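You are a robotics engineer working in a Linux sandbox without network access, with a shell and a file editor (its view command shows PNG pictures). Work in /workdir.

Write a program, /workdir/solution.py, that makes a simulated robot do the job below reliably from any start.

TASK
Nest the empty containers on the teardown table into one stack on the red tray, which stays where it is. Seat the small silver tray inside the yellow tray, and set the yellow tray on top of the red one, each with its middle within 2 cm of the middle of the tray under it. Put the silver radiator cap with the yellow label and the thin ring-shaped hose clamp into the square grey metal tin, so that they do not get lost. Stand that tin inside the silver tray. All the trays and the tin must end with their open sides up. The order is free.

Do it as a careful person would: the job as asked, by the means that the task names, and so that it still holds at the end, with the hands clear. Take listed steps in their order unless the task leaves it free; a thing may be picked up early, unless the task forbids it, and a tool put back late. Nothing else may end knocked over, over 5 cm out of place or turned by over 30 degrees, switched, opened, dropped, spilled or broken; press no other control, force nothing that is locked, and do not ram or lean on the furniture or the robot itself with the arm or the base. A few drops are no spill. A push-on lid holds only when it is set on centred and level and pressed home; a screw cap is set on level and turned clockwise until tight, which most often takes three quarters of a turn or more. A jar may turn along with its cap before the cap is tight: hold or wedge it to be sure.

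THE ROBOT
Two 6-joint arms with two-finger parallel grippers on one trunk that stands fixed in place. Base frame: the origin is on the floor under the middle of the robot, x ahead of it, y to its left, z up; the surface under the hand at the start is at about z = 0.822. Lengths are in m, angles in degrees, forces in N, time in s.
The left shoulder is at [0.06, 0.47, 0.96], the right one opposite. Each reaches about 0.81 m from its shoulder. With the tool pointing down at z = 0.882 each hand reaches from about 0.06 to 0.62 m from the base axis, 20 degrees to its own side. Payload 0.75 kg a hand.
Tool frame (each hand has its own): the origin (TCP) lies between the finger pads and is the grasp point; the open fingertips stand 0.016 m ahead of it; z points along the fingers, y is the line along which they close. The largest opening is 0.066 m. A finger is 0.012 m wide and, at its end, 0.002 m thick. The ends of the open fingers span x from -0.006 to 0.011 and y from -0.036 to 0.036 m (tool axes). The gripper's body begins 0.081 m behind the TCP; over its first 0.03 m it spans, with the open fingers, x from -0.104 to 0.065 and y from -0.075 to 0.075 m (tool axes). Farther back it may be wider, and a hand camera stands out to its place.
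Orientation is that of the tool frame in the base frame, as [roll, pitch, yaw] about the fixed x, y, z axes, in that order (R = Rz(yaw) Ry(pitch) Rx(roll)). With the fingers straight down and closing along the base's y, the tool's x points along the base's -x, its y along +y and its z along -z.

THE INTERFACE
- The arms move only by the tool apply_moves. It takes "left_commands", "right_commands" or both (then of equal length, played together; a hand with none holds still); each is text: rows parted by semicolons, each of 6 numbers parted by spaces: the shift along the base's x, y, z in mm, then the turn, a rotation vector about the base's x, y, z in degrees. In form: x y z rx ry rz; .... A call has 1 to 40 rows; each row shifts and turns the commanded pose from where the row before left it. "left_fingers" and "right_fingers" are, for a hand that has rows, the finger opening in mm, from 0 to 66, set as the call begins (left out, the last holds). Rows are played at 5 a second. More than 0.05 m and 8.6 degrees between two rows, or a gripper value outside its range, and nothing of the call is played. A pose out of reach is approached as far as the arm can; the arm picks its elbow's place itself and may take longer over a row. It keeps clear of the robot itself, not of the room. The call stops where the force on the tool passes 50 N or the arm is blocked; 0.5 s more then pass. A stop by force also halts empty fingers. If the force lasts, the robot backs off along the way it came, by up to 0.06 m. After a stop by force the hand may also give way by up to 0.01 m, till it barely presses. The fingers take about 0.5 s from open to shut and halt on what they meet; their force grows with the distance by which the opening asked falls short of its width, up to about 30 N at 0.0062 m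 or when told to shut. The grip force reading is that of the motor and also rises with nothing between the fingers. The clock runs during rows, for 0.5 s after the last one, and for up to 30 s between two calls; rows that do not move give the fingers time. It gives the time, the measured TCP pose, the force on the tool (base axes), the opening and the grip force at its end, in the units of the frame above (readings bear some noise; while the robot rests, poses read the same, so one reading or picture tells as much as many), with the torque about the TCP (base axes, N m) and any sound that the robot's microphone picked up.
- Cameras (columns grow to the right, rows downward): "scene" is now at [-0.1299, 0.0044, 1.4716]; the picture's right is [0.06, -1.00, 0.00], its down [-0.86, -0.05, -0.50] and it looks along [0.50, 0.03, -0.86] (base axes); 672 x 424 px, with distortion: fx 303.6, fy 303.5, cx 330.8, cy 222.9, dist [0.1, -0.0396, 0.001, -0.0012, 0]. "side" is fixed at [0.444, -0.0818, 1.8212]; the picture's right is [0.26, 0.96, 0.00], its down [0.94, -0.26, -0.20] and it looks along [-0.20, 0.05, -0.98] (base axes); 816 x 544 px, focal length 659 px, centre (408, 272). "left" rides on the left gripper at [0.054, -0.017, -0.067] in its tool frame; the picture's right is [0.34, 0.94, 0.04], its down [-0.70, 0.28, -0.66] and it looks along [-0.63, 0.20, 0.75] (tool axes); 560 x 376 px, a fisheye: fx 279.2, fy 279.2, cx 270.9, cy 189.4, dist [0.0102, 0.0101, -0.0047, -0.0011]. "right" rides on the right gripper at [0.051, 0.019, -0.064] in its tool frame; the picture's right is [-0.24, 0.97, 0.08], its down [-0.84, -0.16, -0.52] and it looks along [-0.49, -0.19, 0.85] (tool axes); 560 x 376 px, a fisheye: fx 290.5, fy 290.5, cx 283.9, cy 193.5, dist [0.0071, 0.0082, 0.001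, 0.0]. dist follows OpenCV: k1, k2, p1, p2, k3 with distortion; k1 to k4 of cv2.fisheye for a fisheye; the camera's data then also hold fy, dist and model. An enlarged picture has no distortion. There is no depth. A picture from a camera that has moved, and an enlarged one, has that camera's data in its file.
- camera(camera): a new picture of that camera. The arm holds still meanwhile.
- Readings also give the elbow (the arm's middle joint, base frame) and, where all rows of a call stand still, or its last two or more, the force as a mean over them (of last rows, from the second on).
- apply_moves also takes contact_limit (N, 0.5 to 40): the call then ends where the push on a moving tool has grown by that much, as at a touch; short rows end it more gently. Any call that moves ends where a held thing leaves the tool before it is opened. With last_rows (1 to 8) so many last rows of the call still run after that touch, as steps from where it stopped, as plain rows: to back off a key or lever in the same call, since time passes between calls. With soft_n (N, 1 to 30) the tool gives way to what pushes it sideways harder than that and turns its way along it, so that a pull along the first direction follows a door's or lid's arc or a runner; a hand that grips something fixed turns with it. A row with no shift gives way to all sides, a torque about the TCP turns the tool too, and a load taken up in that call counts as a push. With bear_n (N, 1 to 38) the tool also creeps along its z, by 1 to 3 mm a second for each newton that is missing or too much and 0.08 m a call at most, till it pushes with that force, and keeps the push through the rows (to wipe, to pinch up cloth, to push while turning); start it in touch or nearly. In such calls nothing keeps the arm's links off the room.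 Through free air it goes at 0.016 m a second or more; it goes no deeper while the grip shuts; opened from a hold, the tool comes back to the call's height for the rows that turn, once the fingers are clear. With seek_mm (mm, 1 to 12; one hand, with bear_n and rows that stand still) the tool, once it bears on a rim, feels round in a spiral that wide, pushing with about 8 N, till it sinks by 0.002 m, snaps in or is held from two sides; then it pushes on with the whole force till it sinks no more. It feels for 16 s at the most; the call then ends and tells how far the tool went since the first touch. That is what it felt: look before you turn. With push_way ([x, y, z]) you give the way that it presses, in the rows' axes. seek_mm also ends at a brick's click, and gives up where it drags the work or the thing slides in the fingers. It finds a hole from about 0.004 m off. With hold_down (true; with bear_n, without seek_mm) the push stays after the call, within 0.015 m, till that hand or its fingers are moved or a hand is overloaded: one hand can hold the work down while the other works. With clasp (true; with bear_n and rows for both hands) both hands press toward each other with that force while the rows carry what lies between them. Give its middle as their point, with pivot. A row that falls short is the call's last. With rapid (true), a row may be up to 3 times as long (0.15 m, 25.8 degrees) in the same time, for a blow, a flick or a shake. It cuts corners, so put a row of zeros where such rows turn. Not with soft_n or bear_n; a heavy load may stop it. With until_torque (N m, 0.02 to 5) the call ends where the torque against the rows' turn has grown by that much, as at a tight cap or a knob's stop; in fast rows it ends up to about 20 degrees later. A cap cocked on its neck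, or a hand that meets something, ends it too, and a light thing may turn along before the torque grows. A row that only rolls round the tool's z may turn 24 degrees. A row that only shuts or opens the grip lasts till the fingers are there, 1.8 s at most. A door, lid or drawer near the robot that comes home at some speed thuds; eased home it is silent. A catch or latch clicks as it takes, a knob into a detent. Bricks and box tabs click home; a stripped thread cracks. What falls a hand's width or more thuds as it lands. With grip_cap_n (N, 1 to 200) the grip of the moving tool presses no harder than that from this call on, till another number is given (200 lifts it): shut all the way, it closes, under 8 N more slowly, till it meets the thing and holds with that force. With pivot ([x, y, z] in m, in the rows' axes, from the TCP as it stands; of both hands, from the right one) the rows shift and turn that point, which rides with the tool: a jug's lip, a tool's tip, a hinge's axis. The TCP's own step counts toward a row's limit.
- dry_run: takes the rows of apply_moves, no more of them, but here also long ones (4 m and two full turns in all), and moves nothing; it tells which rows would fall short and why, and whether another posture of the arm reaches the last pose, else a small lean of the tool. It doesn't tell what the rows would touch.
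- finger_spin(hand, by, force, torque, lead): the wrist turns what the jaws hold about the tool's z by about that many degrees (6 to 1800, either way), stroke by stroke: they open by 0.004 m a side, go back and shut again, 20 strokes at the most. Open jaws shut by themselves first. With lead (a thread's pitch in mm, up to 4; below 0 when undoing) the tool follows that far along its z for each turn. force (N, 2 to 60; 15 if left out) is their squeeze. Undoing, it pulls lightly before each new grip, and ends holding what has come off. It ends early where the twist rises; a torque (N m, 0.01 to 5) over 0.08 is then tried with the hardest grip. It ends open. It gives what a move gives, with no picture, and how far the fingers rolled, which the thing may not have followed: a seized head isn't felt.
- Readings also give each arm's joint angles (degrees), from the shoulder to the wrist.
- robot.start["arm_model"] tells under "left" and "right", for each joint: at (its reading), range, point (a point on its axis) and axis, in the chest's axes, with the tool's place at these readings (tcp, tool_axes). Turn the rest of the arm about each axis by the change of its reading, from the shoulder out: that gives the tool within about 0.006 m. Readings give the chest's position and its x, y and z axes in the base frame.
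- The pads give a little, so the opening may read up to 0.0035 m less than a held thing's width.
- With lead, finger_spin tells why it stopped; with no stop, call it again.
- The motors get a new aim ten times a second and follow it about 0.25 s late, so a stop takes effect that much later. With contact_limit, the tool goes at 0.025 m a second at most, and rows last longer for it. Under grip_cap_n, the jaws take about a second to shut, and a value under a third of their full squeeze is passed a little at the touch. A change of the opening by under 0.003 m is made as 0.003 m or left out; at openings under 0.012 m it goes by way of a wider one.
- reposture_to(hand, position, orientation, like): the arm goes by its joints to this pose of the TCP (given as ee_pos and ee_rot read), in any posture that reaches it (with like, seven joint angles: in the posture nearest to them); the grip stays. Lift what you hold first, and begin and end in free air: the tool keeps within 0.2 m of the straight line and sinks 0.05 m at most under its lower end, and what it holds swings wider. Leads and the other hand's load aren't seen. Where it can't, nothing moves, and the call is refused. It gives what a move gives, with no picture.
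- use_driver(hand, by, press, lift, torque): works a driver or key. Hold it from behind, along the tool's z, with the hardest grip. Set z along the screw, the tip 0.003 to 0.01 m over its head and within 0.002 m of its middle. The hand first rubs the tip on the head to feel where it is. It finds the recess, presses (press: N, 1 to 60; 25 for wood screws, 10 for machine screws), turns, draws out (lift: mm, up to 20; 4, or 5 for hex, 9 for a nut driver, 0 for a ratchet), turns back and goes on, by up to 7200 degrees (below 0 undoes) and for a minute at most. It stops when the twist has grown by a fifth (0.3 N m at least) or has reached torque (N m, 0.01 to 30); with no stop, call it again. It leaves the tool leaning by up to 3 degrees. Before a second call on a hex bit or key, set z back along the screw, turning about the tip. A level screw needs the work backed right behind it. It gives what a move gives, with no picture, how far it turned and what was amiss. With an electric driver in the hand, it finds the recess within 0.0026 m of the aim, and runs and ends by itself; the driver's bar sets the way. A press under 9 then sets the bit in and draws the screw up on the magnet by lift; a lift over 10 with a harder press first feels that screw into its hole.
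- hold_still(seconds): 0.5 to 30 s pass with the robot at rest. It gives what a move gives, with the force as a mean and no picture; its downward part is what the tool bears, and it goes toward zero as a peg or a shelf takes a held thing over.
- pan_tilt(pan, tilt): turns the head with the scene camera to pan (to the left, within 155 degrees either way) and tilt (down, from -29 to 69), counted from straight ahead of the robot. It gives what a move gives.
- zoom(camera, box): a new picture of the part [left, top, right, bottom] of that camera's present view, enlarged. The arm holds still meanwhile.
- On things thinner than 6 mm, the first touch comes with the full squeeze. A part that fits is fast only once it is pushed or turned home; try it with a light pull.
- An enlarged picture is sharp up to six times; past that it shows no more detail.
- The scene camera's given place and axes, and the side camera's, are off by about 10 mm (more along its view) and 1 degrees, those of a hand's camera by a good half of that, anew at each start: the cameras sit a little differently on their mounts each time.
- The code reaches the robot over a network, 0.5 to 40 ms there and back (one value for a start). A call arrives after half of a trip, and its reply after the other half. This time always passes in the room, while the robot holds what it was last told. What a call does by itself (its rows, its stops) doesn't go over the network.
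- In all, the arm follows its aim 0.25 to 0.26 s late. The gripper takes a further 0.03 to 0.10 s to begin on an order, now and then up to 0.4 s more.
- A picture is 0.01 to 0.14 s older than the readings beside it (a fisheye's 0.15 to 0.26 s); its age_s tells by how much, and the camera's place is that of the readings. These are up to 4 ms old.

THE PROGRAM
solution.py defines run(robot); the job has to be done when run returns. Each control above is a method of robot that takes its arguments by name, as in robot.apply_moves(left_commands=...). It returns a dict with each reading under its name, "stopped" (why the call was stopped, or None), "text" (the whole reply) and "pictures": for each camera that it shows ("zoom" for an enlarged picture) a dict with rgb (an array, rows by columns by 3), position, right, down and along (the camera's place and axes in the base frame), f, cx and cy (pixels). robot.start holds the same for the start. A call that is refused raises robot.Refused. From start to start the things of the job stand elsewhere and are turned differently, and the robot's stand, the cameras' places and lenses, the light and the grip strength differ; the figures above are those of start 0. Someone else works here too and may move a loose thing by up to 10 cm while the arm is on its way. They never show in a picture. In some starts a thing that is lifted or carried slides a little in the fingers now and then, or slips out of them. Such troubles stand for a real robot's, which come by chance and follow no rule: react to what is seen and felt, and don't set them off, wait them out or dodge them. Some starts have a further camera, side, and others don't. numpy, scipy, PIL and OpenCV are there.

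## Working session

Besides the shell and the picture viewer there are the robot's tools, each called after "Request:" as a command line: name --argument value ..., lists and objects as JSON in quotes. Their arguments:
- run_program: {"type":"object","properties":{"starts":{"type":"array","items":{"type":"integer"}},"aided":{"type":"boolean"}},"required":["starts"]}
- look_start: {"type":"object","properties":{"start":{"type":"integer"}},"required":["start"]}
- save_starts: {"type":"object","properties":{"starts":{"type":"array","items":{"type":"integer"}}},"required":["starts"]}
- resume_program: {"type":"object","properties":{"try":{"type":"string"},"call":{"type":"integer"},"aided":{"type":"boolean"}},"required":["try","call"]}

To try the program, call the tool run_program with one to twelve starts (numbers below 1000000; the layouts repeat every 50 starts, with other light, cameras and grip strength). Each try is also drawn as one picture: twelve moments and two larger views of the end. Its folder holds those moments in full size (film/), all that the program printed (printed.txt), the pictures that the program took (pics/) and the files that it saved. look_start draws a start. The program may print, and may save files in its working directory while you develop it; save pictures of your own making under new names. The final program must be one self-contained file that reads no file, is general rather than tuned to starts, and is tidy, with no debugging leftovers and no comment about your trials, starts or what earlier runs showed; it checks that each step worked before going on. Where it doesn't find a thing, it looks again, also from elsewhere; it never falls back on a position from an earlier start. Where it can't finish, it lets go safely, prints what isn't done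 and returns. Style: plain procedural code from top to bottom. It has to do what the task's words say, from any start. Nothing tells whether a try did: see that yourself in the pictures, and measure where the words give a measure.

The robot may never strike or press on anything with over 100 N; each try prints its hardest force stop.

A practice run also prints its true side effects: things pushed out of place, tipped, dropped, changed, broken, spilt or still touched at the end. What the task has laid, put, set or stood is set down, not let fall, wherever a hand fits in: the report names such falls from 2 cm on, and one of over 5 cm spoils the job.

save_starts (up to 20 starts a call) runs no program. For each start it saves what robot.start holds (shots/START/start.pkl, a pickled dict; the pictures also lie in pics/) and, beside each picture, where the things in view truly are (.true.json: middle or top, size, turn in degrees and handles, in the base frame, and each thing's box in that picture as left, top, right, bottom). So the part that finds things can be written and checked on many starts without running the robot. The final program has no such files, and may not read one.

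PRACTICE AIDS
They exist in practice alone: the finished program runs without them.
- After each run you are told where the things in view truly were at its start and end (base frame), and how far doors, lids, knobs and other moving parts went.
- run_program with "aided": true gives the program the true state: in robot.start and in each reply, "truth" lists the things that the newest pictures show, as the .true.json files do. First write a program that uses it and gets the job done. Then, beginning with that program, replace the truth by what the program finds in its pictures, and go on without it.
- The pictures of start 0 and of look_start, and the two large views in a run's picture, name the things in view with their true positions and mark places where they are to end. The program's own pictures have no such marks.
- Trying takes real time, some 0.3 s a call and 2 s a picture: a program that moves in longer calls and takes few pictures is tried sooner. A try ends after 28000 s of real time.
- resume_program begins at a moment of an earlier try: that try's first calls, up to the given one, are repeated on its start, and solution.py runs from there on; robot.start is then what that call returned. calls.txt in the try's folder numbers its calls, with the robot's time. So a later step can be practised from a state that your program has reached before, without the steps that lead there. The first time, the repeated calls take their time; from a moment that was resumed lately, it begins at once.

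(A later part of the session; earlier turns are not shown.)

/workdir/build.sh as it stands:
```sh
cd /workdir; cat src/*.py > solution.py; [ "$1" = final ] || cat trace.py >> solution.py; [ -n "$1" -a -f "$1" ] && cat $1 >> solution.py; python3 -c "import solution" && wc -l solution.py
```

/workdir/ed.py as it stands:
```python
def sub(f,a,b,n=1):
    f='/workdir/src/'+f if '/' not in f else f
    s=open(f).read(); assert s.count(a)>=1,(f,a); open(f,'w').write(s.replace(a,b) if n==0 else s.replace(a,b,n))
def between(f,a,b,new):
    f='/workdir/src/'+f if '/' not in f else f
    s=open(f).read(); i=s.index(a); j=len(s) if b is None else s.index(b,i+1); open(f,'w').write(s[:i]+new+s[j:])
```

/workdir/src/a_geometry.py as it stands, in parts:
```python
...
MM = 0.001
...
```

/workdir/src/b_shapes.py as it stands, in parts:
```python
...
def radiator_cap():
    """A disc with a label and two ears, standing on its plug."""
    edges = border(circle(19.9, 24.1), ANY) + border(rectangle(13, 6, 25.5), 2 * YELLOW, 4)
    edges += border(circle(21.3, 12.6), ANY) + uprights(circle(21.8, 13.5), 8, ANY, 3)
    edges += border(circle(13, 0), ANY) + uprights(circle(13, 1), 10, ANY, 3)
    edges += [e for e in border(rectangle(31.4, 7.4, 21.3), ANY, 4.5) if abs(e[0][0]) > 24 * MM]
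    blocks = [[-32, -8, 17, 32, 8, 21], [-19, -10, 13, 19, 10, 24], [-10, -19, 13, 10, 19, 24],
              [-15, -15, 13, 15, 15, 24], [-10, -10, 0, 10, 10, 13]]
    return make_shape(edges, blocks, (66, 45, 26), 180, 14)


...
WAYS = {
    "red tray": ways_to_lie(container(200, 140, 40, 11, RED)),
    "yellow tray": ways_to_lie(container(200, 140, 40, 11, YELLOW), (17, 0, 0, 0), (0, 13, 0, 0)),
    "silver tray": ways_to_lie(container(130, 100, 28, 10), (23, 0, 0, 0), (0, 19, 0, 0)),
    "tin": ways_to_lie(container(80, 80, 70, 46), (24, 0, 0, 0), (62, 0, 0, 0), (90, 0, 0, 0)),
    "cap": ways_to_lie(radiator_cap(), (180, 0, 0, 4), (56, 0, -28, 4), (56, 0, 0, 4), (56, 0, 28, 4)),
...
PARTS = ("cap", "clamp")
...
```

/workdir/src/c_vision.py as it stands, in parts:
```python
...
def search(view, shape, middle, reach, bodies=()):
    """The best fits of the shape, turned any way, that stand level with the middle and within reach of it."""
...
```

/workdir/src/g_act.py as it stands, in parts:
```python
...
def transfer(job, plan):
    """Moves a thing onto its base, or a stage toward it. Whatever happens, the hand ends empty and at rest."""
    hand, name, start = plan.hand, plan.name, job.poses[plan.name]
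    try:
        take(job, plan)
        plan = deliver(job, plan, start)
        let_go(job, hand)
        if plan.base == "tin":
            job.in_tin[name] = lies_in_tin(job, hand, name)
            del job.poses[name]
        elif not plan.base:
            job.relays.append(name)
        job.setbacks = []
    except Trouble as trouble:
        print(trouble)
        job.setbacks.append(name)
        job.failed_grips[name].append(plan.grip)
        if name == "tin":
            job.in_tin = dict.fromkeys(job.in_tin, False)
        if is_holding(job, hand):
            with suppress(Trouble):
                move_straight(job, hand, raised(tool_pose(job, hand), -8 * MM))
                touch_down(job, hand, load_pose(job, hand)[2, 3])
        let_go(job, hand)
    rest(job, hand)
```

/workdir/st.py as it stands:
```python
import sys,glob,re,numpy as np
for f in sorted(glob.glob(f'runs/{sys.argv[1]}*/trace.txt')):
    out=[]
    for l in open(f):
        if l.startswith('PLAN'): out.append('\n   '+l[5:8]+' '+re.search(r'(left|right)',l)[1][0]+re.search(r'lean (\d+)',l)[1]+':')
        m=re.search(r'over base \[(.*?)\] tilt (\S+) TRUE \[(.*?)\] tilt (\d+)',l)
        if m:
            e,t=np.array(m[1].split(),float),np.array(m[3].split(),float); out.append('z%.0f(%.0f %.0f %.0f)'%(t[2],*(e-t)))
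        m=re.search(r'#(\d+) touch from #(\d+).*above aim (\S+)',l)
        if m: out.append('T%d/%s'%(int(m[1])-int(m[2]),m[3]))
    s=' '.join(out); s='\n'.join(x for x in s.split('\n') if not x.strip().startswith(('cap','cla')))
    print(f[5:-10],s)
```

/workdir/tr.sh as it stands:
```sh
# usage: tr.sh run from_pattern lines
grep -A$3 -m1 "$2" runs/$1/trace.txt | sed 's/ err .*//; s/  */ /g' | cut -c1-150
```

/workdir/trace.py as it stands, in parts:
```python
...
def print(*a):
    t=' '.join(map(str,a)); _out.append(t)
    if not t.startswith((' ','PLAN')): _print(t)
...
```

View /workdir/runs/015_start12/film.png

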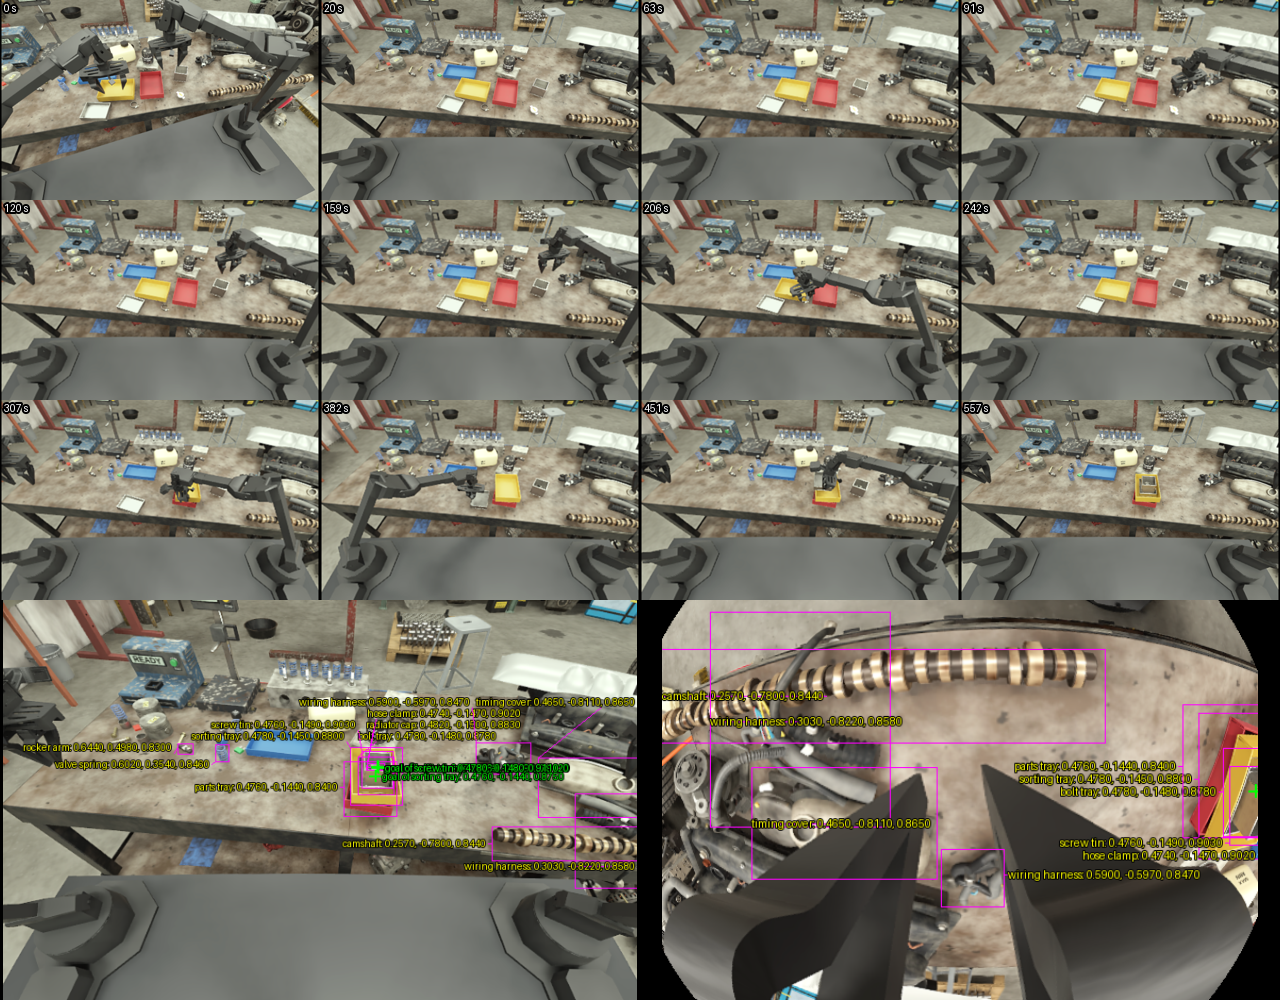

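```bash
cd /workdir; python3 st.py 015; sh tr.sh 015_start12 "PLAN cap" 60
```

```text
015_start10 
   yel l28: z72(0 -0 1) z52(-0 1 0) T2/1.3 z40(-1 1 1) 
   sil r21: z73(0 1 -0) z52(0 1 0) T3/1.3 z5(1 -0 -1) 
   tin r14: z68(1 -0 -0) z41(1 -0 0) T3/-0.1 z4(1 1 -0)
015_start12 
   yel r21: z103(1 1 0) z55(0 0 0) z50(-1 0 1) T3/0.4 z40(-1 1 1) 
   sil l7: T3/-0.3 
   sil r14: z70(-0 2 6) z50(-0 1 6) T2/3.0 z5(-0 0 -1) 
   tin r0: z63(-0 0 0) z40(0 0 1) T3/0.5 z4(0 -1 -1)
015_start24 
   yel l14: T3/0.4 
   yel r7: z102(1 -0 -0) z56(1 -1 -1) T3/-0.2 z41(1 -1 -1) 
   sil r0: z76(2 -0 -2) z59(3 0 -2) z53(1 -0 -2) T3/-1.1 z5(2 -0 -3) 
   tin r0: z67(0 1 -0) z41(1 0 -0) T3/-0.5 z4(1 0 -1)
015_start25 
   yel r21: z72(-2 1 2) z50(-2 1 2) T3/0.9 z40(-3 0 2) 
   sil r7: z71(-0 1 -0) z55(0 1 -1) T3/-1.3 z4(-0 0 -1) 
   tin r0: z75(9 -3 -7) z47(9 -2 -4) T4/-3.7 z5(5 -2 -5)
015_start26 
   yel l14: z70(1 -0 0) z55(1 -1 0) T2/1.3 z41(0 -1 0) 
   sil l14: z74(2 -2 -2) z55(1 -1 -1) T3/0.0 z5(0 -1 -0) 
   tin r35: z61(3 -0 2) z39(3 0 2) T2/1.2 z5(3 1 1)
015_start27 
   yel l7: z69(-1 -0 1) z55(-0 -0 1) z53(-2 -0 1) T2/0.9 z40(-2 -0 2) 
   sil l7: z75(3 -1 -3) z55(2 -1 -1) T3/0.4 z5(0 -1 0) 
   tin r21: z66(2 0 0) z42(2 0 0) T3/0.9 z5(1 -0 -1)
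015_start28 
   yel l28: z69(-1 -0 1) z55(-0 -1 1) z51(-1 -0 1) T2/0.9 z40(-0 -0 1) 
   sil r7: z73(1 1 0) z52(0 0 1) T3/1.0 z4(1 0 -2) 
   tin r7: z67(2 -0 -1) z42(2 0 0) T3/0.3 z5(3 3 1)
015_start29 
   yel l35: z71(1 -1 -0) z55(1 -1 -0) T3/-1.6 z40(2 -1 -1) 
   sil l28: T4/-6.0 
   sil r7: z70(-1 -0 0) z54(-1 1 1) T2/1.2 z4(-0 0 -0) 
   tin r21: z67(0 -2 0) z40(2 -1 1) T3/0.6 z4(1 -0 -1)
PLAN cap right -> tin lean 0 cost 0.0 carry 32-102 grip [ 4.4 0.0 30.0] goal [ 490.9 -344.9 872.0] yaw 16 0s
 #15 move right [ 81.5 300.2 -106.5] miss [-1.0 0.1 -3.1 -0.8 -0.1 0.0] strain 0.00
 #16 sight red tr m0.86 n54 ok [-0.4 0.7 0.6 0.4 0.5 -0.4]
 #16 sight tin m0.67 n48 ok [-0.1 0.2 0.7 -0.1 0.0 -0.0]
 #16 sight cap m0.63 n77 ok [ 0.1 0.0 -0.5 0.0 -0.1 0.0]
 #17 move right [ 1.4 -1.1 -90.7] miss [-1.6 -0.4 0.8 0.1 -0.1 -0.3] strain 0.00
 #18 sight red tr m0.85 n43 ok [-1.0 -0.3 0.8 -0.1 0.1 -0.2]
 #18 sight cap m0.61 n72 ok [ 1.4 0.1 -1.0 0.1 -0.1 0.0]
 #19 move right [ 1.2 0.6 -32.6] miss [-1.2 -0.3 0.5 0.3 0.2 0.1] strain 0.00
 #20 sight red tr m0.87 n20 ok [ 0.0 0.1 0.0 0.0 0.1 -0.1]
 #20 sight cap m0.63 n72 ok [ 0.2 0.0 0.1 -0.1 0.0 0.0]
 #21 move right [ 1.1 0.2 -20.6] miss [ 0.1 -0.1 -0.5 -0.0 -0.2 0.0] strain 0.00
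 #22 sight red tr m0.87 n17 ok [ 0.0 0.2 0.3 0.0 -0.0 0.0]
 #22 sight cap m0.64 n72 ok [ 0.3 -0.3 0.3 -0.1 -0.0 -0.0]
 #24 move right [ 0.0 0.0 32.0] miss [-1.8 -0.1 -2.2 -0.1 0.4 0.3] strain 0.00
 #25 sight red tr m0.87 n18 ok [-0.2 0.1 -0.4 -0.1 0.1 0.1]
 #25 grip m0.62 n72 [ 0.2 0.2 0.2 0.3 0.2 -0.1] open 43.9
 #26 move right [161.7 -66.3 72.0] miss [ 1.0 0.9 -5.4 0.3 0.3 -0.0] strain 0.00
 #27 sight red tr m0.88 n18 ok [ 0.2 1.1 0.8 0.1 -0.1 0.1]
 #27 grip m0.61 n70 [-0.3 2.0 -2.6 5.6 1.7 -0.0] open 43.3
 #27 sight tin m0.66 n43 ok [-1.6 0.3 -0.5 0.1 0.3 0.1]
 load cap over base [-1.0 4.5 93.9] tilt 6.5 TRUE [ 1.0 4.0 93.0] tilt 7
 TEXT 28 stopped in row 8 (right hand): the held thing left the tool; the commanded pose is now the measured one ['stopped in row 8 (right hand): the 
stopped in row 8 (right hand): the held thing left the tool; the commanded pose is now the measured one
the cap is not between the fingers
 #30 move right [ 0.0 0.0 58.7] miss [ 0.6 0.8 -4.2 -0.1 0.4 -0.1] strain 0.00
 #31 move right [-236.1 -238.8 102.2] miss [ 3.2 -0.3 10.7 0.4 -1.2 0.1] strain 0.00
 #32 fit clamp m0.80 w0 [356.1 0.6 826.7] yaw -154.5 tilt 0.7 from guess [ 0.3 0.1 -0.3 0.3 -0.7 0.5]
 #33 fit cap m0.20 w1 [ 495.5 -331.0 909.8] yaw 9.2 tilt 0.6 from guess [ 3.6 13.5 -1.1 0.4 -0.4 -6.9]
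 #37 fit cap m0.40 w2 [ 460.0 -358.0 833.8] yaw -158.9 tilt 7.2 from guess [ 5.4 -11.6 1.4 -0.2 8.6 99.5]
 #38 fit cap m0.33 w3 [412.3 245.1 819.0] yaw 161.7 tilt 3.8 from guess [-18.5 16.8 0.0 -4.1 -1.4 84.5]
 #39 fit cap m0.17 w2 [ 519.9 -388.7 819.9] yaw 67.2 tilt 5.1 from guess [ 1.0 -7.6 0.9 -4.8 -2.2 -22.0]
 #40 fit cap m0.22 w0 [ 535.0 -347.8 819.5] yaw 28.8 tilt 1.5 from guess [-0.9 -0.0 -0.4 -1.7 -0.1 1.2]
 #41 fit cap m0.18 w1 [ 570.1 -417.7 820.6] yaw 141.8 tilt 0.3 from guess [-12.3 17.9 -2.8 0.3 1.2 27.6]
 #42 fit cap m0.42 w1 [ 495.5 -374.2 828.0] yaw -13.1 tilt 1.0 from guess [-15.9 6.8 0.6 -2.1 -0.4 -74.0]
 #43 fit cap m0.47 w3 [ 453.9 -346.3 827.5] yaw 61.1 tilt 10.4 from guess [-0.3 0.3 2.3 -3.0 -2.1 -7.6]
 #44 fit cap m0.26 w2 [402.3 219.8 858.1] yaw 100.4 tilt 4.5 from guess [-0.7 0.5 -0.5 -0.3 0.9 -0.4]
 #45 fit cap m0.27 w3 [ 446.4 -337.7 902.5] yaw 71.5 tilt 11.0 from guess [ 2.4 -0.7 -1.9 2.6 -3.8 5.6]
 #46 fit cap m0.22 w1 [359.2 207.2 900.5] yaw 155.7 tilt 0.1 from guess [-8.2 9.0 -1.7 7.0 -2.3 71.0]
 #47 move right [228.7 235.8 -93.7] miss [ -1.5 0.9 -10.1 -0.8 0.8 -0.4] strain 0.00
 #48 sight red tr m0.89 n23 ok [-0.7 -2.7 2.4 0.4 0.1 0.4]
 #48 sight tin m0.72 n68 ok [ 1.7 0.9 -2.3 0.3 0.5 0.3]
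 #49 move right [-231.5 -234.6 93.0] miss [ 0.9 -1.8 10.4 0.2 -1.0 0.3] strain 0.00
 #50 fit tin m0.63 w0 [ 488.7 -344.3 828.8] yaw 60.9 tilt 0.2 from guess [-2.2 0.5 1.9 -0.1 0.2 -0.1]
 #51 fit silver tray m0.73 w0 [369.6 196.8 827.0] yaw 70.8 tilt 0.4 from guess [-0.0 -0.0 0.0 0.3 -0.3 -0.0]
 #52 fit yellow tray m0.88 w0 [488.4 74.1 827.0] yaw 76.9 tilt 0.8 from guess [-0.0 -0.0 0.0 0.2 0.7 0.0]
 #53 fit red tray m0.89 w0 [ 468.7 -134.2 826.9] yaw 167.8 tilt 0.6 from guess [ 0.0 0.0 -0.1 0.0 0.6 -0.0]
PLAN clamp right -> tin lean 7 cost 0.7 carry 73-102 grip [-2.4 0.0 19.4] goal [ 490.8 -345.3 872.0] yaw -164 1s
 #55 move right [ 97.0 583.4 -108.4] miss [ -0.9 -0.2 -15.3 -1.6 0.5 -0.1] strain 0.36
 #56 sight red tr m0.83 n61 ok [ 5.5 1.3 1.4 -0.7 -0.9 -0.7]
 #56 sight yellow m0.81 n58 ok [-0.4 -0.7 0.5 0.2 -0.1 0.1]
 #56 sight silver m0.67 n70 ok [-0.3 0.3 -0.8 -0.2 -0.2 -0.0]
 #56 sight clamp m0.68 n68 ok [ 0.0 -0.0 0.1 -0.0 0.0 -0.0]
 #57 move right [ -4.0 -0.7 -92.4] miss [-1.4 -0.7 -0.1 0.3 0.0 -0.2] strain 0.22
 #58 sight red tr m0.89 n18 ok [-0.8 -1.1 -0.3 0.0 0.0 -0.3]
 #58 sight yellow m0.84 n58 ok [ 0.3 -0.7 -0.8 0.4 -0.3 0.3]
 #58 sight clamp m0.75 n66 ok [-0.1 0.1 0.0 -0.0 -0.0 -0.0]
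 #59 move right [ 2.0 2.5 -30.9] miss [-1.2 -2.9 -1.9 -0.3 -0.0 -0.1] strain 0.00
 #60 sight red tr m0.90 n11 ok [-0.1 0.0 -0.1 0.0 0.0 -0.0]
 #60 sight yellow m0.84 n37 ok [ 0.2 -0.5 -0.2 0.1 0.0 -0.0]
 #60 sight clamp m0.70 n65 ok [-0.1 0.1 0.0 -0.0 -0.0 -0.0]
```

```bash
cd /workdir && cat t16.py; python3 - <<'E'
import glob,re
for f in sorted(glob.glob('runs/01[125]*/trace.txt')+glob.glob('runs/009*/trace.txt')):
    out=[];on=False
    for l in open(f):
        if l.startswith('PLAN'): on=l[5:8] in('cap',); out.append('|' if on else '')
        if not on: continue
        m=re.search(r'grip +m(\S+) n\d+ \[(.*?)\] open (\S+)',l)
        if m: out.append('%s/%s'%(m[2].split()[2],m[3]))
        m=re.search(r'TRUE \[(.*?)\] tilt (\d+)',l)
        if m: out.append('z%s t%s;'%(m[1].split()[2][:-2],m[2]))
        if l.startswith('stopped'): out.append('SLIP')
    print(f[5:-10],' '.join(o for o in out if o))
E
```

```text
import glob,re,sys,numpy as np
ms={}
for f in sorted(glob.glob('runs/*/trace.txt')):
    if int(f[5:8])<int(sys.argv[1]) or f[5:8]=='010': continue
    nm=None
    for l in open(f):
        if l.startswith('PLAN'): nm=l.split()[1]; lean=l.split('lean')[1].split()[0]
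        m=re.match(r'\s+#(\d+) grip\s+m([\d.]+) n(\d+) \[(.*?)\] open ([\d.]+)',l)
        if m:
            v=np.array(m[4].split(),float); ms.setdefault(nm,[]).append((float(m[2]),int(m[3])))
            if abs(v[:3]).max()>2.5 or abs(v[3:]).max()>2.5 or (float(m[2])<0.45 and nm not in('cap','clamp')):
                if nm not in ('cap','clamp') or abs(v[:3]).max()>2.5: print(f[5:-10],nm,lean,m[1],m[2],m[3],v,m[5])
for k,v in ms.items():
    v=np.array(v); print(k,len(v),np.percentile(v[:,0],[0,5,25,50,95]).round(2),np.percentile(v[:,1],[0,5,25,50,95]))
009_start0 | 0.1/43.9 -0.2/43.9 z103 t1; 0.1/43.9 z84 t0; -0.0/43.9 z31 t1;
009_start14 | | 0.4/43.5 0.0/43.5 z107 t0; -0.0/43.5 z80 t0; 0.1/43.5 z39 t1;
009_start15 | -0.0/44.0 -0.5/44.0 z101 t0; 0.3/44.0 z83 t0; 0.5/44.0 z29 t1;
009_start2 | 0.3/43.8 0.1/43.8 z95 t1; -0.1/43.8 z82 t1; 0.1/43.8 z29 t0;
009_start4 | 0.1/43.7 0.0/43.7 z100 t2; 0.0/43.7 z84 t0; 0.1/43.7 z28 t1;
009_start9 | -0.2/43.9 0.3/43.9 z103 t0; -0.1/43.9 z84 t0; 0.1/43.9 z27 t1;
011_start1 | 0.1/43.9 -0.1/43.9 z95 t2; -0.5/43.9 z81 t0; 0.3/43.9 z29 t0;
011_start16 | 0.1/43.9 0.3/43.9 z102 t2; -0.1/43.9 z85 t1; 0.0/43.9 z80 t1; -0.1/43.9 z29 t1;
011_start17 | 0.2/43.8 0.1/43.8 z95 t1; -0.0/43.8 z83 t0; -0.0/43.8 z29 t1;
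011_start18 | SLIP | 0.2/43.7 0.2/43.7 z95 t3; -0.1/43.7 z84 t1; 0.1/43.7 z30 t1;
011_start19 | 0.3/43.8 -0.0/43.8 z98 t1; -0.1/43.8 z84 t0; -0.2/43.8 z29 t0;
011_start3 | | 0.1/43.8 -0.4/43.8 z98 t1; -0.0/43.8 z83 t0; 0.3/43.8 z30 t1;
011_start5 | -0.2/43.9 -0.2/43.9 z92 t2; 0.0/43.9 z83 t1; -0.0/43.9 z30 t0;
011_start7 | 0.1/43.7 -1.0/43.7 z96 t4; -0.2/43.7 z82 t1; 0.2/43.7 z29 t1;
012_start16 | 0.4/43.9 -1.4/43.7 z100 t5; 0.0/43.7 z85 t0; -0.0/43.7 z83 t0; 0.2/43.7 z30 t1;
012_start17 | 0.0/43.8 0.1/43.8 z95 t1; -0.1/43.8 z82 t1; -0.0/43.8 z29 t1;
012_start20 | 0.1/44.7 -0.4/44.2 z99 t2; 0.1/44.2 z83 t1; 0.1/44.2 z28 t1;
012_start21 | -0.2/43.8 -0.1/43.8 z93 t1; 0.1/43.8 z82 t0; 0.1/43.8 z28 t0;
012_start22 | -0.8/43.8 SLIP |
012_start7 | -0.2/43.7 0.0/43.7 z95 t1; 0.0/43.7 z83 t0; 0.0/43.7 z30 t0;
015_start10 | -0.0/43.9 0.1/43.9 z98 t1; -0.1/43.9 z83 t1; -0.1/43.9 z28 t1;
015_start12 | 0.2/43.9 -2.6/43.3 z93 t7; SLIP
015_start24 | 0.2/44.0 -0.0/44.0 z98 t1; -0.0/44.0 z84 t1; 0.1/44.0 z28 t0;
015_start25 | -0.0/43.7 0.1/43.7 z94 t1; -0.0/43.7 z82 t1; 0.1/43.7 z31 t1;
015_start26 | 0.6/43.9 0.0/43.9 z103 t2; 0.1/43.9 z82 t1; -0.0/43.9 z29 t1;
015_start27 | 0.0/43.7 -0.1/43.7 z102 t1; -0.0/43.7 z80 t1; 0.2/43.7 z31 t1;
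015_start28 | 0.1/43.9 -0.1/43.9 z95 t1; 0.0/43.9 z83 t0; 0.1/43.9 z29 t0;
015_start29 | -0.2/43.8 -0.1/43.8 z100 t2; -0.0/43.8 z81 t1; 0.1/43.8 z30 t1;
```

```bash
cd /workdir && cat inj_parts.py; cat > inj_cap.py <<'E'

WAYS["cap"][0].tips = 8 * MM
_np = next_plan
def next_plan(job):
    p = _np(job)
    if not p or p.name not in PARTS: raise KeyboardInterrupt
    return p
E
sh build.sh inj_cap.py
```

```text
# practice test of the recovery: lets parts go on the way
_bring=bring; _cnt={}; _rng=None
def bring(job,plan):
    global _rng
    if _rng is None: _rng=np.random.default_rng(int(abs(job.robot.start['left_ee_pos'][0])*1e4))
    k=_cnt[plan.name]=_cnt.get(plan.name,0)+1; hand=plan.hand
    if plan.name not in PARTS: raise KeyError('end of test')
    if k<=3:
        p=load_pose(job,hand); a=_rng.uniform(0,2*np.pi); t=_rng.uniform(20,45)*DEG
        q=nudged(p,np.r_[(plan.goal-p)[:2,3]*_rng.uniform(0,0.45),0,0,0,0])
        for _ in range(30):
            a=_rng.uniform(0,2*np.pi); r=nudged(q,[0,0,0.005,t*np.cos(a),t*np.sin(a),0])
            if strain(hand,r@hand.grip)<0.9: break
        move_straight(job,hand,r@hand.grip,0.7); play(job,hand,[],60); play(job,hand,[],0)
        raise Trouble('TEST DROP '+plan.name)
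    return _bring(job,plan)
def _np(r,c,job,name,view,fit):
    t=_D.T.get(name)
    if name in PARTS and t: print('  noted',name,'w%d m%.2f'%(_way(name,fit.shape),fit.match),(placed(job.poses[name],SHAPES[name].size[None]*UP/2)[0]-job.poses['red tray'][:3,3]-np.array(t['centre'])+_D.T['red tray']['centre']-0.02*UP)/MM,'true',t['centre'],t['tilt'])
_wrap('note_place',_np)
1444 solution.py
```

Request:
run_program --starts '[12,22,18]' --aided true

```text
start 12: the program ran to its end; ended at 244 s after 100 calls; force stops 0; side effects: none; picture: runs/016_start12/film.png
truly, at the start (base frame, m): bolt tray middle [0.376, 0.186, 0.834], turned -109.0 degrees; sorting tray middle [0.495, 0.064, 0.84], turned -103.0 degrees; parts tray middle [0.476, -0.144, 0.84], turned -12.0 degrees; radiator cap middle [0.339, -0.289, 0.833], turned 23.0 degrees; screw tin middle [0.498, -0.354, 0.855], turned 61.0 degrees; hose clamp middle [0.359, -0.012, 0.826], turned -154.0 degrees; fitted oil filter middle [0.674, -0.174, 0.91], turned -114.0 degrees
truly, at the end (base frame, m): bolt tray middle [0.376, 0.186, 0.834], turned -109.0 degrees; sorting tray middle [0.495, 0.064, 0.84], turned -103.0 degrees; parts tray middle [0.476, -0.144, 0.84], turned -12.0 degrees; radiator cap middle [0.511, -0.356, 0.841], turned 40.0 degrees; screw tin middle [0.497, -0.354, 0.855], turned 61.0 degrees; hose clamp middle [0.484, -0.352, 0.842], turned -120.0 degrees; camshaft middle [0.257, -0.78, 0.844], turned -96.0 degrees; wiring harness middle [0.303, -0.822, 0.858], turned -96.0 degrees; timing cover middle [0.465, -0.811, 0.865], turned -116.0 degrees; wiring harness middle [0.59, -0.597, 0.847], turned -84.0 degrees; valve spring middle [0.602,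 0.354, 0.846], turned -162.0 degrees
the cap is not where it was
calls 100 pictures 64 cpu 93

start 22: the program ran to its end; ended at 194 s after 69 calls; force stops 0; side effects: none; picture: runs/016_start22/film.png
truly, at the start (base frame, m): bolt tray middle [0.31, 0.12, 0.825], turned -93.0 degrees; sorting tray middle [0.446, 0.191, 0.831], turned -88.0 degrees; parts tray middle [0.477, -0.121, 0.831], turned 79.0 degrees; radiator cap middle [0.297, -0.245, 0.824], turned 93.0 degrees; screw tin middle [0.385, -0.333, 0.846], turned -63.0 degrees; hose clamp middle [0.318, -0.103, 0.817], turned -173.0 degrees; fitted oil filter middle [0.625, -0.177, 0.902], turned -103.0 degrees; oil filter housing middle [0.625, -0.177, 0.834], turned -103.0 degrees; piston tray middle [0.616, 0.204, 0.826], turned -91.0 degrees
truly, at the end (base frame, m): bolt tray middle [0.31, 0.12, 0.825], turned -93.0 degrees; sorting tray middle [0.446, 0.191, 0.831], turned -88.0 degrees; parts tray middle [0.477, -0.121, 0.831], turned 79.0 degrees; radiator cap middle [0.383, -0.335, 0.828], turned 70.0 degrees; screw tin middle [0.385, -0.333, 0.846], turned -63.0 degrees; hose clamp middle [0.371, -0.325, 0.845], turned 159.0 degrees; camshaft middle [0.255, -0.758, 0.836], turned -93.0 degrees; wiring harness middle [0.303, -0.798, 0.849], turned -93.0 degrees; valve spring middle [0.535, 0.415, 0.837], turned -120.0 degrees; timing cover middle [0.453, -0.784, 0.857], turned -121.0 degrees; wiring harness middle [0.554, -0.566, 0.839], turned -76.0 degrees; rocker arm middle [0.577, 0.537, 0.822], turned -118.0 degrees; relay middle [0.618, 0.427, 0.83], turned 128.0 degrees; maxi fuse middle [0.583, 0.368, 0.816], turned -130.0 degrees
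calls 69 pictures 38 cpu 77

start 18: the program ran to its end; ended at 216 s after 71 calls; force stops 0; side effects: none; picture: runs/016_start18/film.png
truly, at the start (base frame, m): bolt tray middle [0.326, 0.179, 0.844], turned -90.0 degrees; sorting tray middle [0.468, 0.231, 0.85], turned -86.0 degrees; parts tray middle [0.442, -0.04, 0.85], turned -79.0 degrees; radiator cap middle [0.326, -0.198, 0.842], turned -81.0 degrees; screw tin middle [0.514, -0.242, 0.865], turned 8.0 degrees; hose clamp middle [0.312, 0.018, 0.836], turned -179.0 degrees; fitted oil filter middle [0.652, -0.168, 0.92], turned -82.0 degrees; oil filter housing middle [0.652, -0.168, 0.853], turned -82.0 degrees
truly, at the end (base frame, m): bolt tray middle [0.326, 0.179, 0.844], turned -90.0 degrees; sorting tray middle [0.468, 0.231, 0.85], turned -86.0 degrees; parts tray middle [0.442, -0.04, 0.85], turned -79.0 degrees; radiator cap middle [0.509, -0.244, 0.846], turned -125.0 degrees; screw tin middle [0.506, -0.245, 0.865], turned 10.0 degrees; hose clamp middle [0.505, -0.245, 0.864], turned 144.0 degrees; camshaft middle [0.342, -0.745, 0.854], turned -88.0 degrees; wiring harness middle [0.394, -0.78, 0.867], turned -88.0 degrees; valve spring middle [0.537, 0.45, 0.856], turned -153.0 degrees; rocker arm middle [0.547, 0.569, 0.84], turned -111.0 degrees; relay middle [0.594, 0.479, 0.848], turned 137.0 degrees; wiring harness middle [0.591, -0.493, 0.857], turned -31.0 degrees; timing cover middle [0.552, -0.748, 0.875], turned -108.0 degrees; flange bolt middle [0.613, 0.554, 0.836], turned -54.0 degrees; flange bolt middle [0.602, 0.61, 0.836], turned -174.0 degrees; valve lifter middle [0.574, 0.731, 0.843], turned 50.0 degrees
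calls 71 pictures 37 cpu 85
```

```bash
cd /workdir; for s in 12 22 18; do echo == $s; grep -E "PLAN|grip  |load |in tin|^the|TEXT|fit (cap|clamp|tin)" runs/016_start$s/trace.txt | sed 's/  */ /g' | cut -c1-120 | tail -n +4 | head -44; done
```

```text
== 12
PLAN cap right -> tin lean 7 cost 0.3 carry 32-102 grip [ 2.4 0.0 24.4] goal [ 490.3 -344.4 872.1] yaw 16 1s
the cap is not where it was
 #21 fit clamp m0.80 w0 [355.7 0.6 827.2] yaw -154.5 tilt 0.5 from guess [-0.0 0.0 0.1 0.2 -0.5 -0.2]
 #22 fit cap m0.69 w0 [ 313.3 -219.1 825.3] yaw 22.4 tilt 0.6 from guess [-17.4 59.5 -1.8 -0.5 -0.4 0.1]
 #26 fit cap m0.71 w0 [ 311.0 -217.9 828.5] yaw 22.2 tilt 0.3 from guess [-1.4 0.2 0.8 -0.2 0.8 -1.0]
 #27 fit tin m0.62 w0 [ 490.0 -344.2 827.5] yaw 61.0 tilt 1.0 from guess [-0.4 0.2 0.3 -0.7 -0.6 -0.0]
PLAN cap right -> tin lean 7 cost 1.3 carry 73-102 grip [ 2.4 0.0 24.4] goal [ 489.5 -343.5 872.1] yaw 16 1s
 #41 grip m0.60 n73 [-0.0 0.1 0.3 0.1 0.0 -0.2] open 42.8
 #43 grip m0.54 n74 [-0.1 0.0 0.1 0.1 0.1 -0.1] open 42.8
 load cap over base [-2.8 5.7 96.1] tilt 0.8 TRUE [-3.0 6.0 96.0] tilt 1
 #45 grip m0.60 n73 [-0.0 -1.4 1.8 -3.5 -0.8 -0.3] open 42.4
 load cap over base [ 2.1 -2.0 87.7] tilt 3.6 TRUE [ 2.0 0.0 87.0] tilt 4
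 #47 grip m0.59 n73 [-0.0 -0.0 0.1 -0.1 -0.1 -0.2] open 42.2
 load cap over base [ 0.2 1.7 80.7] tilt 0.4 TRUE [ 0.0 2.0 80.0] tilt 1
 #49 grip m0.63 n73 [ 0.4 -0.5 0.7 -1.3 -0.7 -0.0] open 42.2
 load cap over base [ 2.9 2.1 40.5] tilt 1.7 TRUE [ 3.0 3.0 39.0] tilt 3
 #52 in tin cap m0.59 w2 True
 #54 fit clamp m0.80 w0 [355.6 0.6 827.3] yaw -154.4 tilt 0.4 from guess [-0.0 0.0 0.1 0.1 -0.4 0.1]
 #55 fit tin m0.62 w0 [ 489.4 -344.2 828.1] yaw 61.1 tilt 0.9 from guess [-0.1 -0.7 0.9 -0.6 -0.7 0.1]
PLAN clamp right -> tin lean 0 cost 0.6 carry 73-102 grip [-4.4 0.0 19.0] goal [ 489.6 -344.1 872.1] yaw -164 1s
 #72 grip m0.44 n64 [ 0.3 0.1 0.7 0.2 -0.3 0.0] open 38.2
 #75 grip m0.54 n64 [ 0.1 0.1 -0.1 0.1 -0.2 -0.1] open 38.2
 load cla over base [ -6.3 5.7 108.1] tilt 0.6 TRUE [-11.0 4.0 107.0] tilt 1
 #77 grip m0.51 n64 [ 0.1 0.0 -0.0 0.0 -0.2 -0.2] open 38.2
 load cla over base [ 0.7 1.1 81.4] tilt 0.6 TRUE [-3.0 -1.0 81.0] tilt 1
 #79 grip m0.58 n64 [ 0.2 0.0 -0.2 -0.0 -0.1 -0.0] open 38.2
 load cla over base [-3.4 -0.3 44.2] tilt 0.8 TRUE [-8.0 -2.0 44.0] tilt 0
 #82 in tin clamp m0.26 w0 False
 #87 fit clamp m0.19 w0 [367.5 -35.9 821.2] yaw -95.9 tilt 3.7 from guess [ 0.3 -1.0 -1.4 -3.6 -0.2 -1.5]
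 #88 fit clamp m0.17 w0 [310.0 -39.1 829.8] yaw 177.0 tilt 5.3 from guess [-0.2 -0.2 0.6 3.8 -3.5 5.3]
 #89 fit clamp m0.14 w0 [313.2 27.3 827.4] yaw 173.3 tilt 1.0 from guess [-0.0 3.6 -0.1 -0.7 0.6 0.4]
 #90 fit clamp m0.07 w0 [ 598.2 -409.2 822.8] yaw 112.4 tilt 0.0 from guess [ 0.6 -0.7 -1.7 -0.0 -0.1 -69.8]
 #91 fit clamp m0.10 w0 [415.5 14.8 825.0] yaw -102.0 tilt 0.1 from guess [ 6.1 6.7 -6.8 -0.1 -0.0 -102.2]
 #92 fit clamp m0.35 w0 [ 470.1 -350.4 859.2] yaw 57.4 tilt 1.9 from guess [-0.1 0.2 0.9 -1.3 0.6 -0.0]
 #93 fit clamp m0.26 w0 [ 493.3 -322.1 863.4] yaw -114.8 tilt 0.2 from guess [ 0.0 0.3 -0.1 -0.0 -0.0 0.3]
 #94 fit clamp m0.27 w0 [ 484.8 -320.1 910.7] yaw -25.6 tilt 2.3 from guess [-1.3 0.3 0.8 2.3 -0.8 4.7]
 #95 fit clamp m0.23 w0 [ 423.6 -326.4 921.4] yaw 59.6 tilt 5.1 from guess [-11.7 6.6 9.1 1.8 4.2 -4.1]
 #96 fit clamp m0.20 w0 [ 409.0 -282.3 907.6] yaw 150.3 tilt 0.5 from guess [ 19.2 10.0 -1.8 -0.3 0.1 -86.7]
 #97 fit tin m0.62 w0 [ 488.3 -343.6 828.1] yaw 61.3 tilt 0.9 from guess [-1.3 0.5 0.9 -0.6 -0.7 0.2]
PLAN yellow tray right -> red tray lean 21 cost 1.1 carry 73-102 grip [-98.1 9.8 24.4] goal [ 468.8 -134.1 867.3] yaw -2
== 22
PLAN cap right -> tin lean 0 cost 0.4 carry 102-102 grip [ 4.4 0.0 24.0] goal [ 389.2 -334.7 853.0] yaw 71 1s
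 #26 grip m0.59 n71 [-0.3 0.3 0.0 -0.0 0.2 -0.0] open 42.6
 #28 grip m0.62 n71 [ 0.1 0.1 -0.0 0.1 -0.3 0.1] open 42.6
 load cap over base [ 1.1 0.6 100.2] tilt 0.4 TRUE [ 3.0 0.0 100.0] tilt 0
 #30 grip m0.63 n69 [ 1.5 -0.9 2.0 -1.6 -4.2 -0.3] open 42.3
 load cap over base [ 4.9 -0.1 86.9] tilt 4.9 TRUE [ 6.0 0.0 86.0] tilt 5
 #32 grip m0.63 n69 [ 0.1 0.0 -0.0 0.0 -0.2 -0.1] open 42.3
 load cap over base [-3.1 -0.8 79.9] tilt 0.8 TRUE [-1.0 0.0 79.0] tilt 1
 #34 grip m0.70 n69 [ 0.1 0.1 -0.1 0.0 -0.1 -0.0] open 42.0
 load cap over base [-1.8 -1.3 40.2] tilt 1.0 TRUE [-1.0 -1.0 40.0] tilt 1
 #37 in tin cap m0.69 w0 True
 #39 fit clamp m0.79 w0 [ 325.6 -102.3 807.0] yaw -174.6 tilt 0.8 from guess [ 0.7 -0.2 -1.0 -0.1 -0.8 -0.0]
 #40 fit tin m0.69 w0 [ 390.0 -333.8 808.5] yaw 27.0 tilt 0.6 from guess [ 0.8 0.9 0.5 -0.4 -0.5 0.7]
PLAN clamp right -> tin lean 0 cost 0.6 carry 32-102 grip [-4.4 0.0 19.0] goal [ 389.8 -333.6 853.0] yaw 162 1s
 #55 grip m0.51 n65 [-0.0 0.0 0.9 -0.1 -0.5 0.1] open 38.0
 #57 grip m0.55 n64 [-5.5 1.9 -5.3 -0.9 -1.9 1.2] open 38.0
 load cla over base [ -2.4 6.8 101.8] tilt 2.3 TRUE [ -6.0 8.0 101.0] tilt 3
 #59 grip m0.55 n63 [-0.0 0.0 -0.0 -0.1 0.1 0.0] open 38.0
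 load cla over base [-0.5 -1.2 82.0] tilt 0.3 TRUE [-5.0 0.0 82.0] tilt 1
 #61 grip m0.55 n63 [ 0.0 -0.0 -0.1 -0.1 -0.1 0.2] open 38.0
 load cla over base [-10.1 4.7 34.5] tilt 0.7 TRUE [-13.0 5.0 34.0] tilt 1
 #64 in tin clamp m0.75 w0 True
 #66 fit tin m0.69 w0 [ 388.3 -334.1 808.3] yaw 26.7 tilt 0.6 from guess [-1.5 -0.6 0.2 -0.4 -0.5 -0.3]
PLAN yellow tray left -> red tray lean 35 cost 3.3 carry 60-102 grip [98.0 12.8 21.6] goal [ 480.3 -121.1 848.1] yaw 89 
== 18
PLAN cap right -> tin lean 7 cost 0.4 carry 72-102 grip [ 2.4 0.0 24.4] goal [ 519.3 -247.0 891.5] yaw 54 1s
 #27 grip m0.57 n73 [-0.3 0.2 1.1 0.1 1.3 0.3] open 42.1
 #29 grip m0.62 n74 [-0.2 0.1 0.1 0.4 0.4 0.1] open 42.1
 load cap over base [ 5.6 3.0 98.3] tilt 0.9 TRUE [ 6.0 4.0 97.0] tilt 1
 #31 grip m0.61 n74 [-0.2 0.0 0.1 0.2 0.3 0.1] open 42.1
 load cap over base [ 2.1 1.8 84.4] tilt 0.9 TRUE [ 2.0 2.0 83.0] tilt 0
 #33 grip m0.65 n71 [-0.1 0.0 0.1 0.1 0.1 -0.1] open 42.1
 load cap over base [-0.5 0.9 39.6] tilt 0.5 TRUE [-1.0 1.0 38.0] tilt 1
 #36 in tin cap m0.50 w0 True
 #39 fit clamp m0.71 w0 [314.5 14.1 847.6] yaw -177.8 tilt 0.9 from guess [-0.8 0.0 1.1 -0.1 -0.9 -0.3]
 #40 fit tin m0.63 w0 [ 514.0 -247.0 846.1] yaw 10.7 tilt 1.5 from guess [-5.3 -0.0 -0.4 -0.8 -1.3 1.7]
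PLAN clamp right -> tin lean 7 cost 0.7 carry 74-102 grip [-2.4 0.0 19.4] goal [ 511.9 -245.8 891.5] yaw 146 1s
 #55 grip m0.61 n64 [ 0.3 -0.0 0.5 -0.3 -0.0 0.0] open 38.2
 #58 grip m0.66 n64 [-0.1 0.1 0.1 0.1 0.1 0.1] open 38.2
 load cla over base [ -1.2 3.6 107.4] tilt 0.1 TRUE [ -5.0 6.0 107.0] tilt 1
 #60 grip m0.62 n64 [ 0.1 -0.0 -0.0 -0.1 0.1 0.0] open 38.2
 load cla over base [ 1.1 0.1 84.8] tilt 0.2 TRUE [-2.0 2.0 84.0] tilt 1
 #62 grip m0.64 n64 [ 0.0 -0.0 -0.1 0.0 -0.0 0.1] open 38.2
 load cla over base [ 2.1 -2.9 37.1] tilt 0.4 TRUE [-2.0 0.0 37.0] tilt 1
 #65 in tin clamp m0.46 w0 True
 #68 fit tin m0.65 w0 [ 511.4 -250.8 846.1] yaw 11.1 tilt 1.6 from guess [-0.5 -4.9 -0.3 -0.8 -1.3 0.4]
PLAN yellow tray left -> red tray lean 7 cost 0.2 carry 74-102 grip [-98.1 2.4 27.4] goal [442.4 -43.2 886.6] yaw -69 0s
```

```bash
cd /workdir && cat inj_sag.py; for s in 17 23 26; do echo == $s; cat runs/013_start$s/printed.txt | tail -8;  grep -E "PLAN tin|no plan|fit tin" runs/013_start$s/trace.txt | sed 's/  */ /g' | cut -c1-110 | tail -14; done
```

```text
# practice test of the recovery: the first grip on each container is made at the very rim
_lift=lift; _look_at_load=look_at_load; _seen={}; _skip=[0]
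def lift(job,hand,height):
    name=hand.load
    if name not in PARTS and name not in _seen:
        _seen[name]=1; rng=np.random.default_rng(int(abs(job.robot.start['left_ee_pos'][0])*1e4)+len(_seen))
        play(job,hand,[],taking_opening(name))
        lean=np.pi-tilt_of(hand.grip); top=load_pose(job,hand)[2,3]+SHAPES[name].size[2]
        for _ in range(2):
            tip=placed(tool_pose(job,hand),FINGERTIP[None])[0,2]-0.005*np.sin(lean)
            move_straight(job,hand,raised(tool_pose(job,hand),top-0.0022-tip))
        play(job,hand,[],0); print('TEST shallow',name,read_opening(job.readings,hand)); _skip[0]=rng.integers(0,5); height+=0.02
    _lift(job,hand,height)
def look_at_load(job,hand,base=None):
    if _skip[0]>0 and not base and is_holding(job,hand): _skip[0]-=1; return
    _skip[0]=0
    _look_at_load(job,hand,base)
== 17
TEST shallow yellow tray 3.2
TEST shallow silver tray 3.5
stopped in row 4 (right hand): the held thing left the tool; the commanded pose is now the measured one
TEST shallow tin 2.7
Done.
calls 250 pictures 126 cpu 112
 #12 fit tin m0.58 w0 [ 520.0 -356.9 832.4] yaw 17.0 tilt 1.3 from guess [-0.4 -0.1 0.2 -0.0 -0.1 0.3]
 #13 fit tin m0.45 w2 [ 747.1 -157.8 834.9] yaw 77.0 tilt 5.9 from guess [11.1 -4.0 5.3 0.0 -6.2 -3.8]
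 #14 fit tin m0.34 w2 [307.3 190.2 799.9] yaw -84.9 tilt 6.5 from guess [-10.7 1.3 -3.4 -1.4 7.3 -94.6]
 #15 fit tin m0.38 w0 [260.0 189.6 829.5] yaw 9.5 tilt 11.0 from guess [-2.6 7.0 3.0 7.0 0.7 3.2]
 #16 fit tin m0.35 w3 [ 759.6 -679.4 821.5] yaw -21.1 tilt 6.6 from guess [ 17.9 -20.3 1.7 3.6 -7.8 -87.5]
 #41 fit tin m0.60 w0 [ 515.3 -358.3 836.4] yaw 16.8 tilt 1.7 from guess [-3.2 -2.2 0.1 -1.0 -1.3 -0.3]
 #68 fit tin m0.59 w0 [ 513.2 -355.6 836.5] yaw 17.4 tilt 1.8 from guess [-0.6 1.4 0.1 -1.1 -1.4 0.6]
 #135 fit tin m0.58 w0 [ 512.0 -354.8 837.4] yaw 17.4 tilt 1.5 from guess [ 0.4 -0.5 1.0 -1.0 -1.1 -0.1]
 #158 fit tin m0.59 w0 [ 512.1 -354.9 837.3] yaw 17.3 tilt 1.5 from guess [ 0.4 -0.6 1.0 -1.0 -1.1 -0.1]
 #205 fit tin m0.58 w0 [ 513.1 -355.5 836.6] yaw 17.5 tilt 1.8 from guess [ 1.4 -1.2 0.2 -1.1 -1.4 0.2]
PLAN tin right -> silver tray lean 7 cost 0.1 carry 73-118 grip [ 2.4 -37.9 62.4] goal [ 487.2 -154.8 889.9] y
 #247 fit tin m0.69 w0 [ 489.7 -158.4 889.3] yaw -4.1 tilt 0.4 from guess [ 1.7 -2.3 -4.4 -1.7 0.2 -0.5]
== 23
TEST shallow silver tray 3.5
stopped in row 7 (right hand): the held thing left the tool; the commanded pose is now the measured one
TEST shallow tin 3.0
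stopped in row 4 (right hand): the held thing left the tool; the commanded pose is now the measured one
the tin is not between the fingers
no plan for tin
Not done: the clamp is not in its place at the tin; the tin is not in its place at the silver tray
calls 281 pictures 154 cpu 204
 #39 fit tin m0.64 w0 [ 588.9 -235.1 825.1] yaw 92.2 tilt 1.3 from guess [ 0.9 -0.6 -0.4 -0.3 -1.3 -0.0]
 #67 fit tin m0.64 w0 [ 587.3 -236.9 825.7] yaw 92.3 tilt 0.5 from guess [ 0.4 -2.4 0.2 -0.2 -0.5 0.1]
 #88 fit tin m0.65 w0 [ 587.5 -237.0 825.6] yaw 92.3 tilt 0.5 from guess [ 0.5 -0.3 0.1 -0.2 -0.5 0.0]
 #152 fit tin m0.65 w0 [ 587.5 -237.0 825.6] yaw 92.3 tilt 0.5 from guess [ 0.5 -0.3 0.1 -0.2 -0.5 0.0]
 #175 fit tin m0.65 w0 [ 587.5 -237.0 825.6] yaw 92.3 tilt 0.5 from guess [ 0.5 -0.3 0.1 -0.2 -0.5 0.0]
 #224 fit tin m0.65 w0 [ 587.5 -237.0 825.6] yaw 92.3 tilt 0.5 from guess [ 0.5 -0.3 0.1 -0.2 -0.5 -0.0]
PLAN tin right -> silver tray lean 28 cost 1.2 carry 116-116 grip [-37.9 3.6 62.2] goal [511.8 -41.2 876.5] ya
 #270 fit tin m0.25 w2 [ 577.3 -170.6 941.0] yaw 109.0 tilt 1.0 from guess [ 14.6 -11.1 -1.1 1.4 0.1 14.9]
 #274 fit tin m0.46 w1 [463.9 -12.8 866.2] yaw -79.3 tilt 3.2 from guess [ -5.7 5.6 11.0 1.3 5.8 -87.1]
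 #275 fit tin m0.52 w2 [543.9 12.4 820.9] yaw 89.8 tilt 7.5 from guess [ -9.3 -14.1 -2.3 -4.5 6.3 81.5]
 #276 fit tin m0.59 w3 [ 583.4 -197.5 818.8] yaw 21.3 tilt 4.4 from guess [-14.2 5.7 10.3 -1.1 -4.4 3.3]
 #277 fit tin m0.34 w0 [ 353.7 -516.6 824.5] yaw 92.9 tilt 1.0 from guess [ 2.3 -3.5 -4.3 -0.2 0.5 -0.1]
 #278 fit tin m0.60 w2 [562.3 -82.5 820.0] yaw 102.6 tilt 3.3 from guess [-12.9 15.6 -0.7 3.9 -3.6 93.7]
no plan for tin
== 26
stopped in row 11 (left hand): the held thing left the tool; the commanded pose is now the measured one
the yellow tray is not where it was
TEST shallow silver tray 3.5999999999999996
stopped in row 15 (left hand): the held thing left the tool; the commanded pose is now the measured one
TEST shallow tin 3.2
the tin has slid in the fingers
Done.
calls 291 pictures 155 cpu 179
 #13 fit tin m0.74 w0 [ 455.8 -232.4 806.4] yaw 49.3 tilt 0.9 from guess [ 0.9 -0.7 -1.4 0.2 0.2 0.0]
 #40 fit tin m0.73 w0 [ 453.8 -234.7 809.5] yaw 49.1 tilt 0.4 from guess [-1.8 -2.3 -0.2 0.1 0.4 -0.2]
 #67 fit tin m0.73 w0 [ 449.5 -233.8 809.9] yaw 51.0 tilt 0.5 from guess [-4.6 0.9 0.2 0.1 0.5 1.9]
 #88 fit tin m0.73 w0 [ 449.3 -233.8 810.0] yaw 51.0 tilt 0.5 from guess [-1.0 0.2 0.3 0.0 0.5 0.0]
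 #95 fit tin m0.74 w0 [ 449.3 -233.8 810.0] yaw 51.0 tilt 0.5 from guess [-0.9 0.2 0.3 0.0 0.5 -0.0]
 #140 fit tin m0.73 w0 [ 449.4 -233.8 810.0] yaw 51.0 tilt 0.5 from guess [-0.9 0.2 0.3 0.0 0.5 0.0]
 #161 fit tin m0.74 w0 [ 449.4 -233.8 810.0] yaw 51.0 tilt 0.5 from guess [-0.9 0.2 0.3 0.0 0.5 -0.0]
 #212 fit tin m0.73 w0 [ 449.4 -233.8 810.0] yaw 51.0 tilt 0.5 from guess [-0.9 0.2 0.3 0.0 0.5 -0.0]
PLAN tin right -> silver tray lean 35 cost 4.0 carry 32-113 grip [-38.0 5.6 61.6] goal [516.1 46.2 858.0] yaw 
 #288 fit tin m0.75 w0 [516.9 41.3 857.1] yaw 96.4 tilt 0.8 from guess [ 5.0 -0.9 -11.6 1.0 -7.5 -0.5]
```

```bash
cd /workdir && python3 - <<'E'
from ed import *
sub('b_shapes.py','(66, 45, 26), 180, 14)','(66, 45, 26), 180, 11)')
sub('g_act.py','''        job.setbacks = []
    except Trouble as trouble:''','''        job.setbacks = []
    except (Trouble, job.robot.Refused) as trouble:''')
E
sh build.sh; cp -r src src_v3
```

```text
1437 solution.py
```

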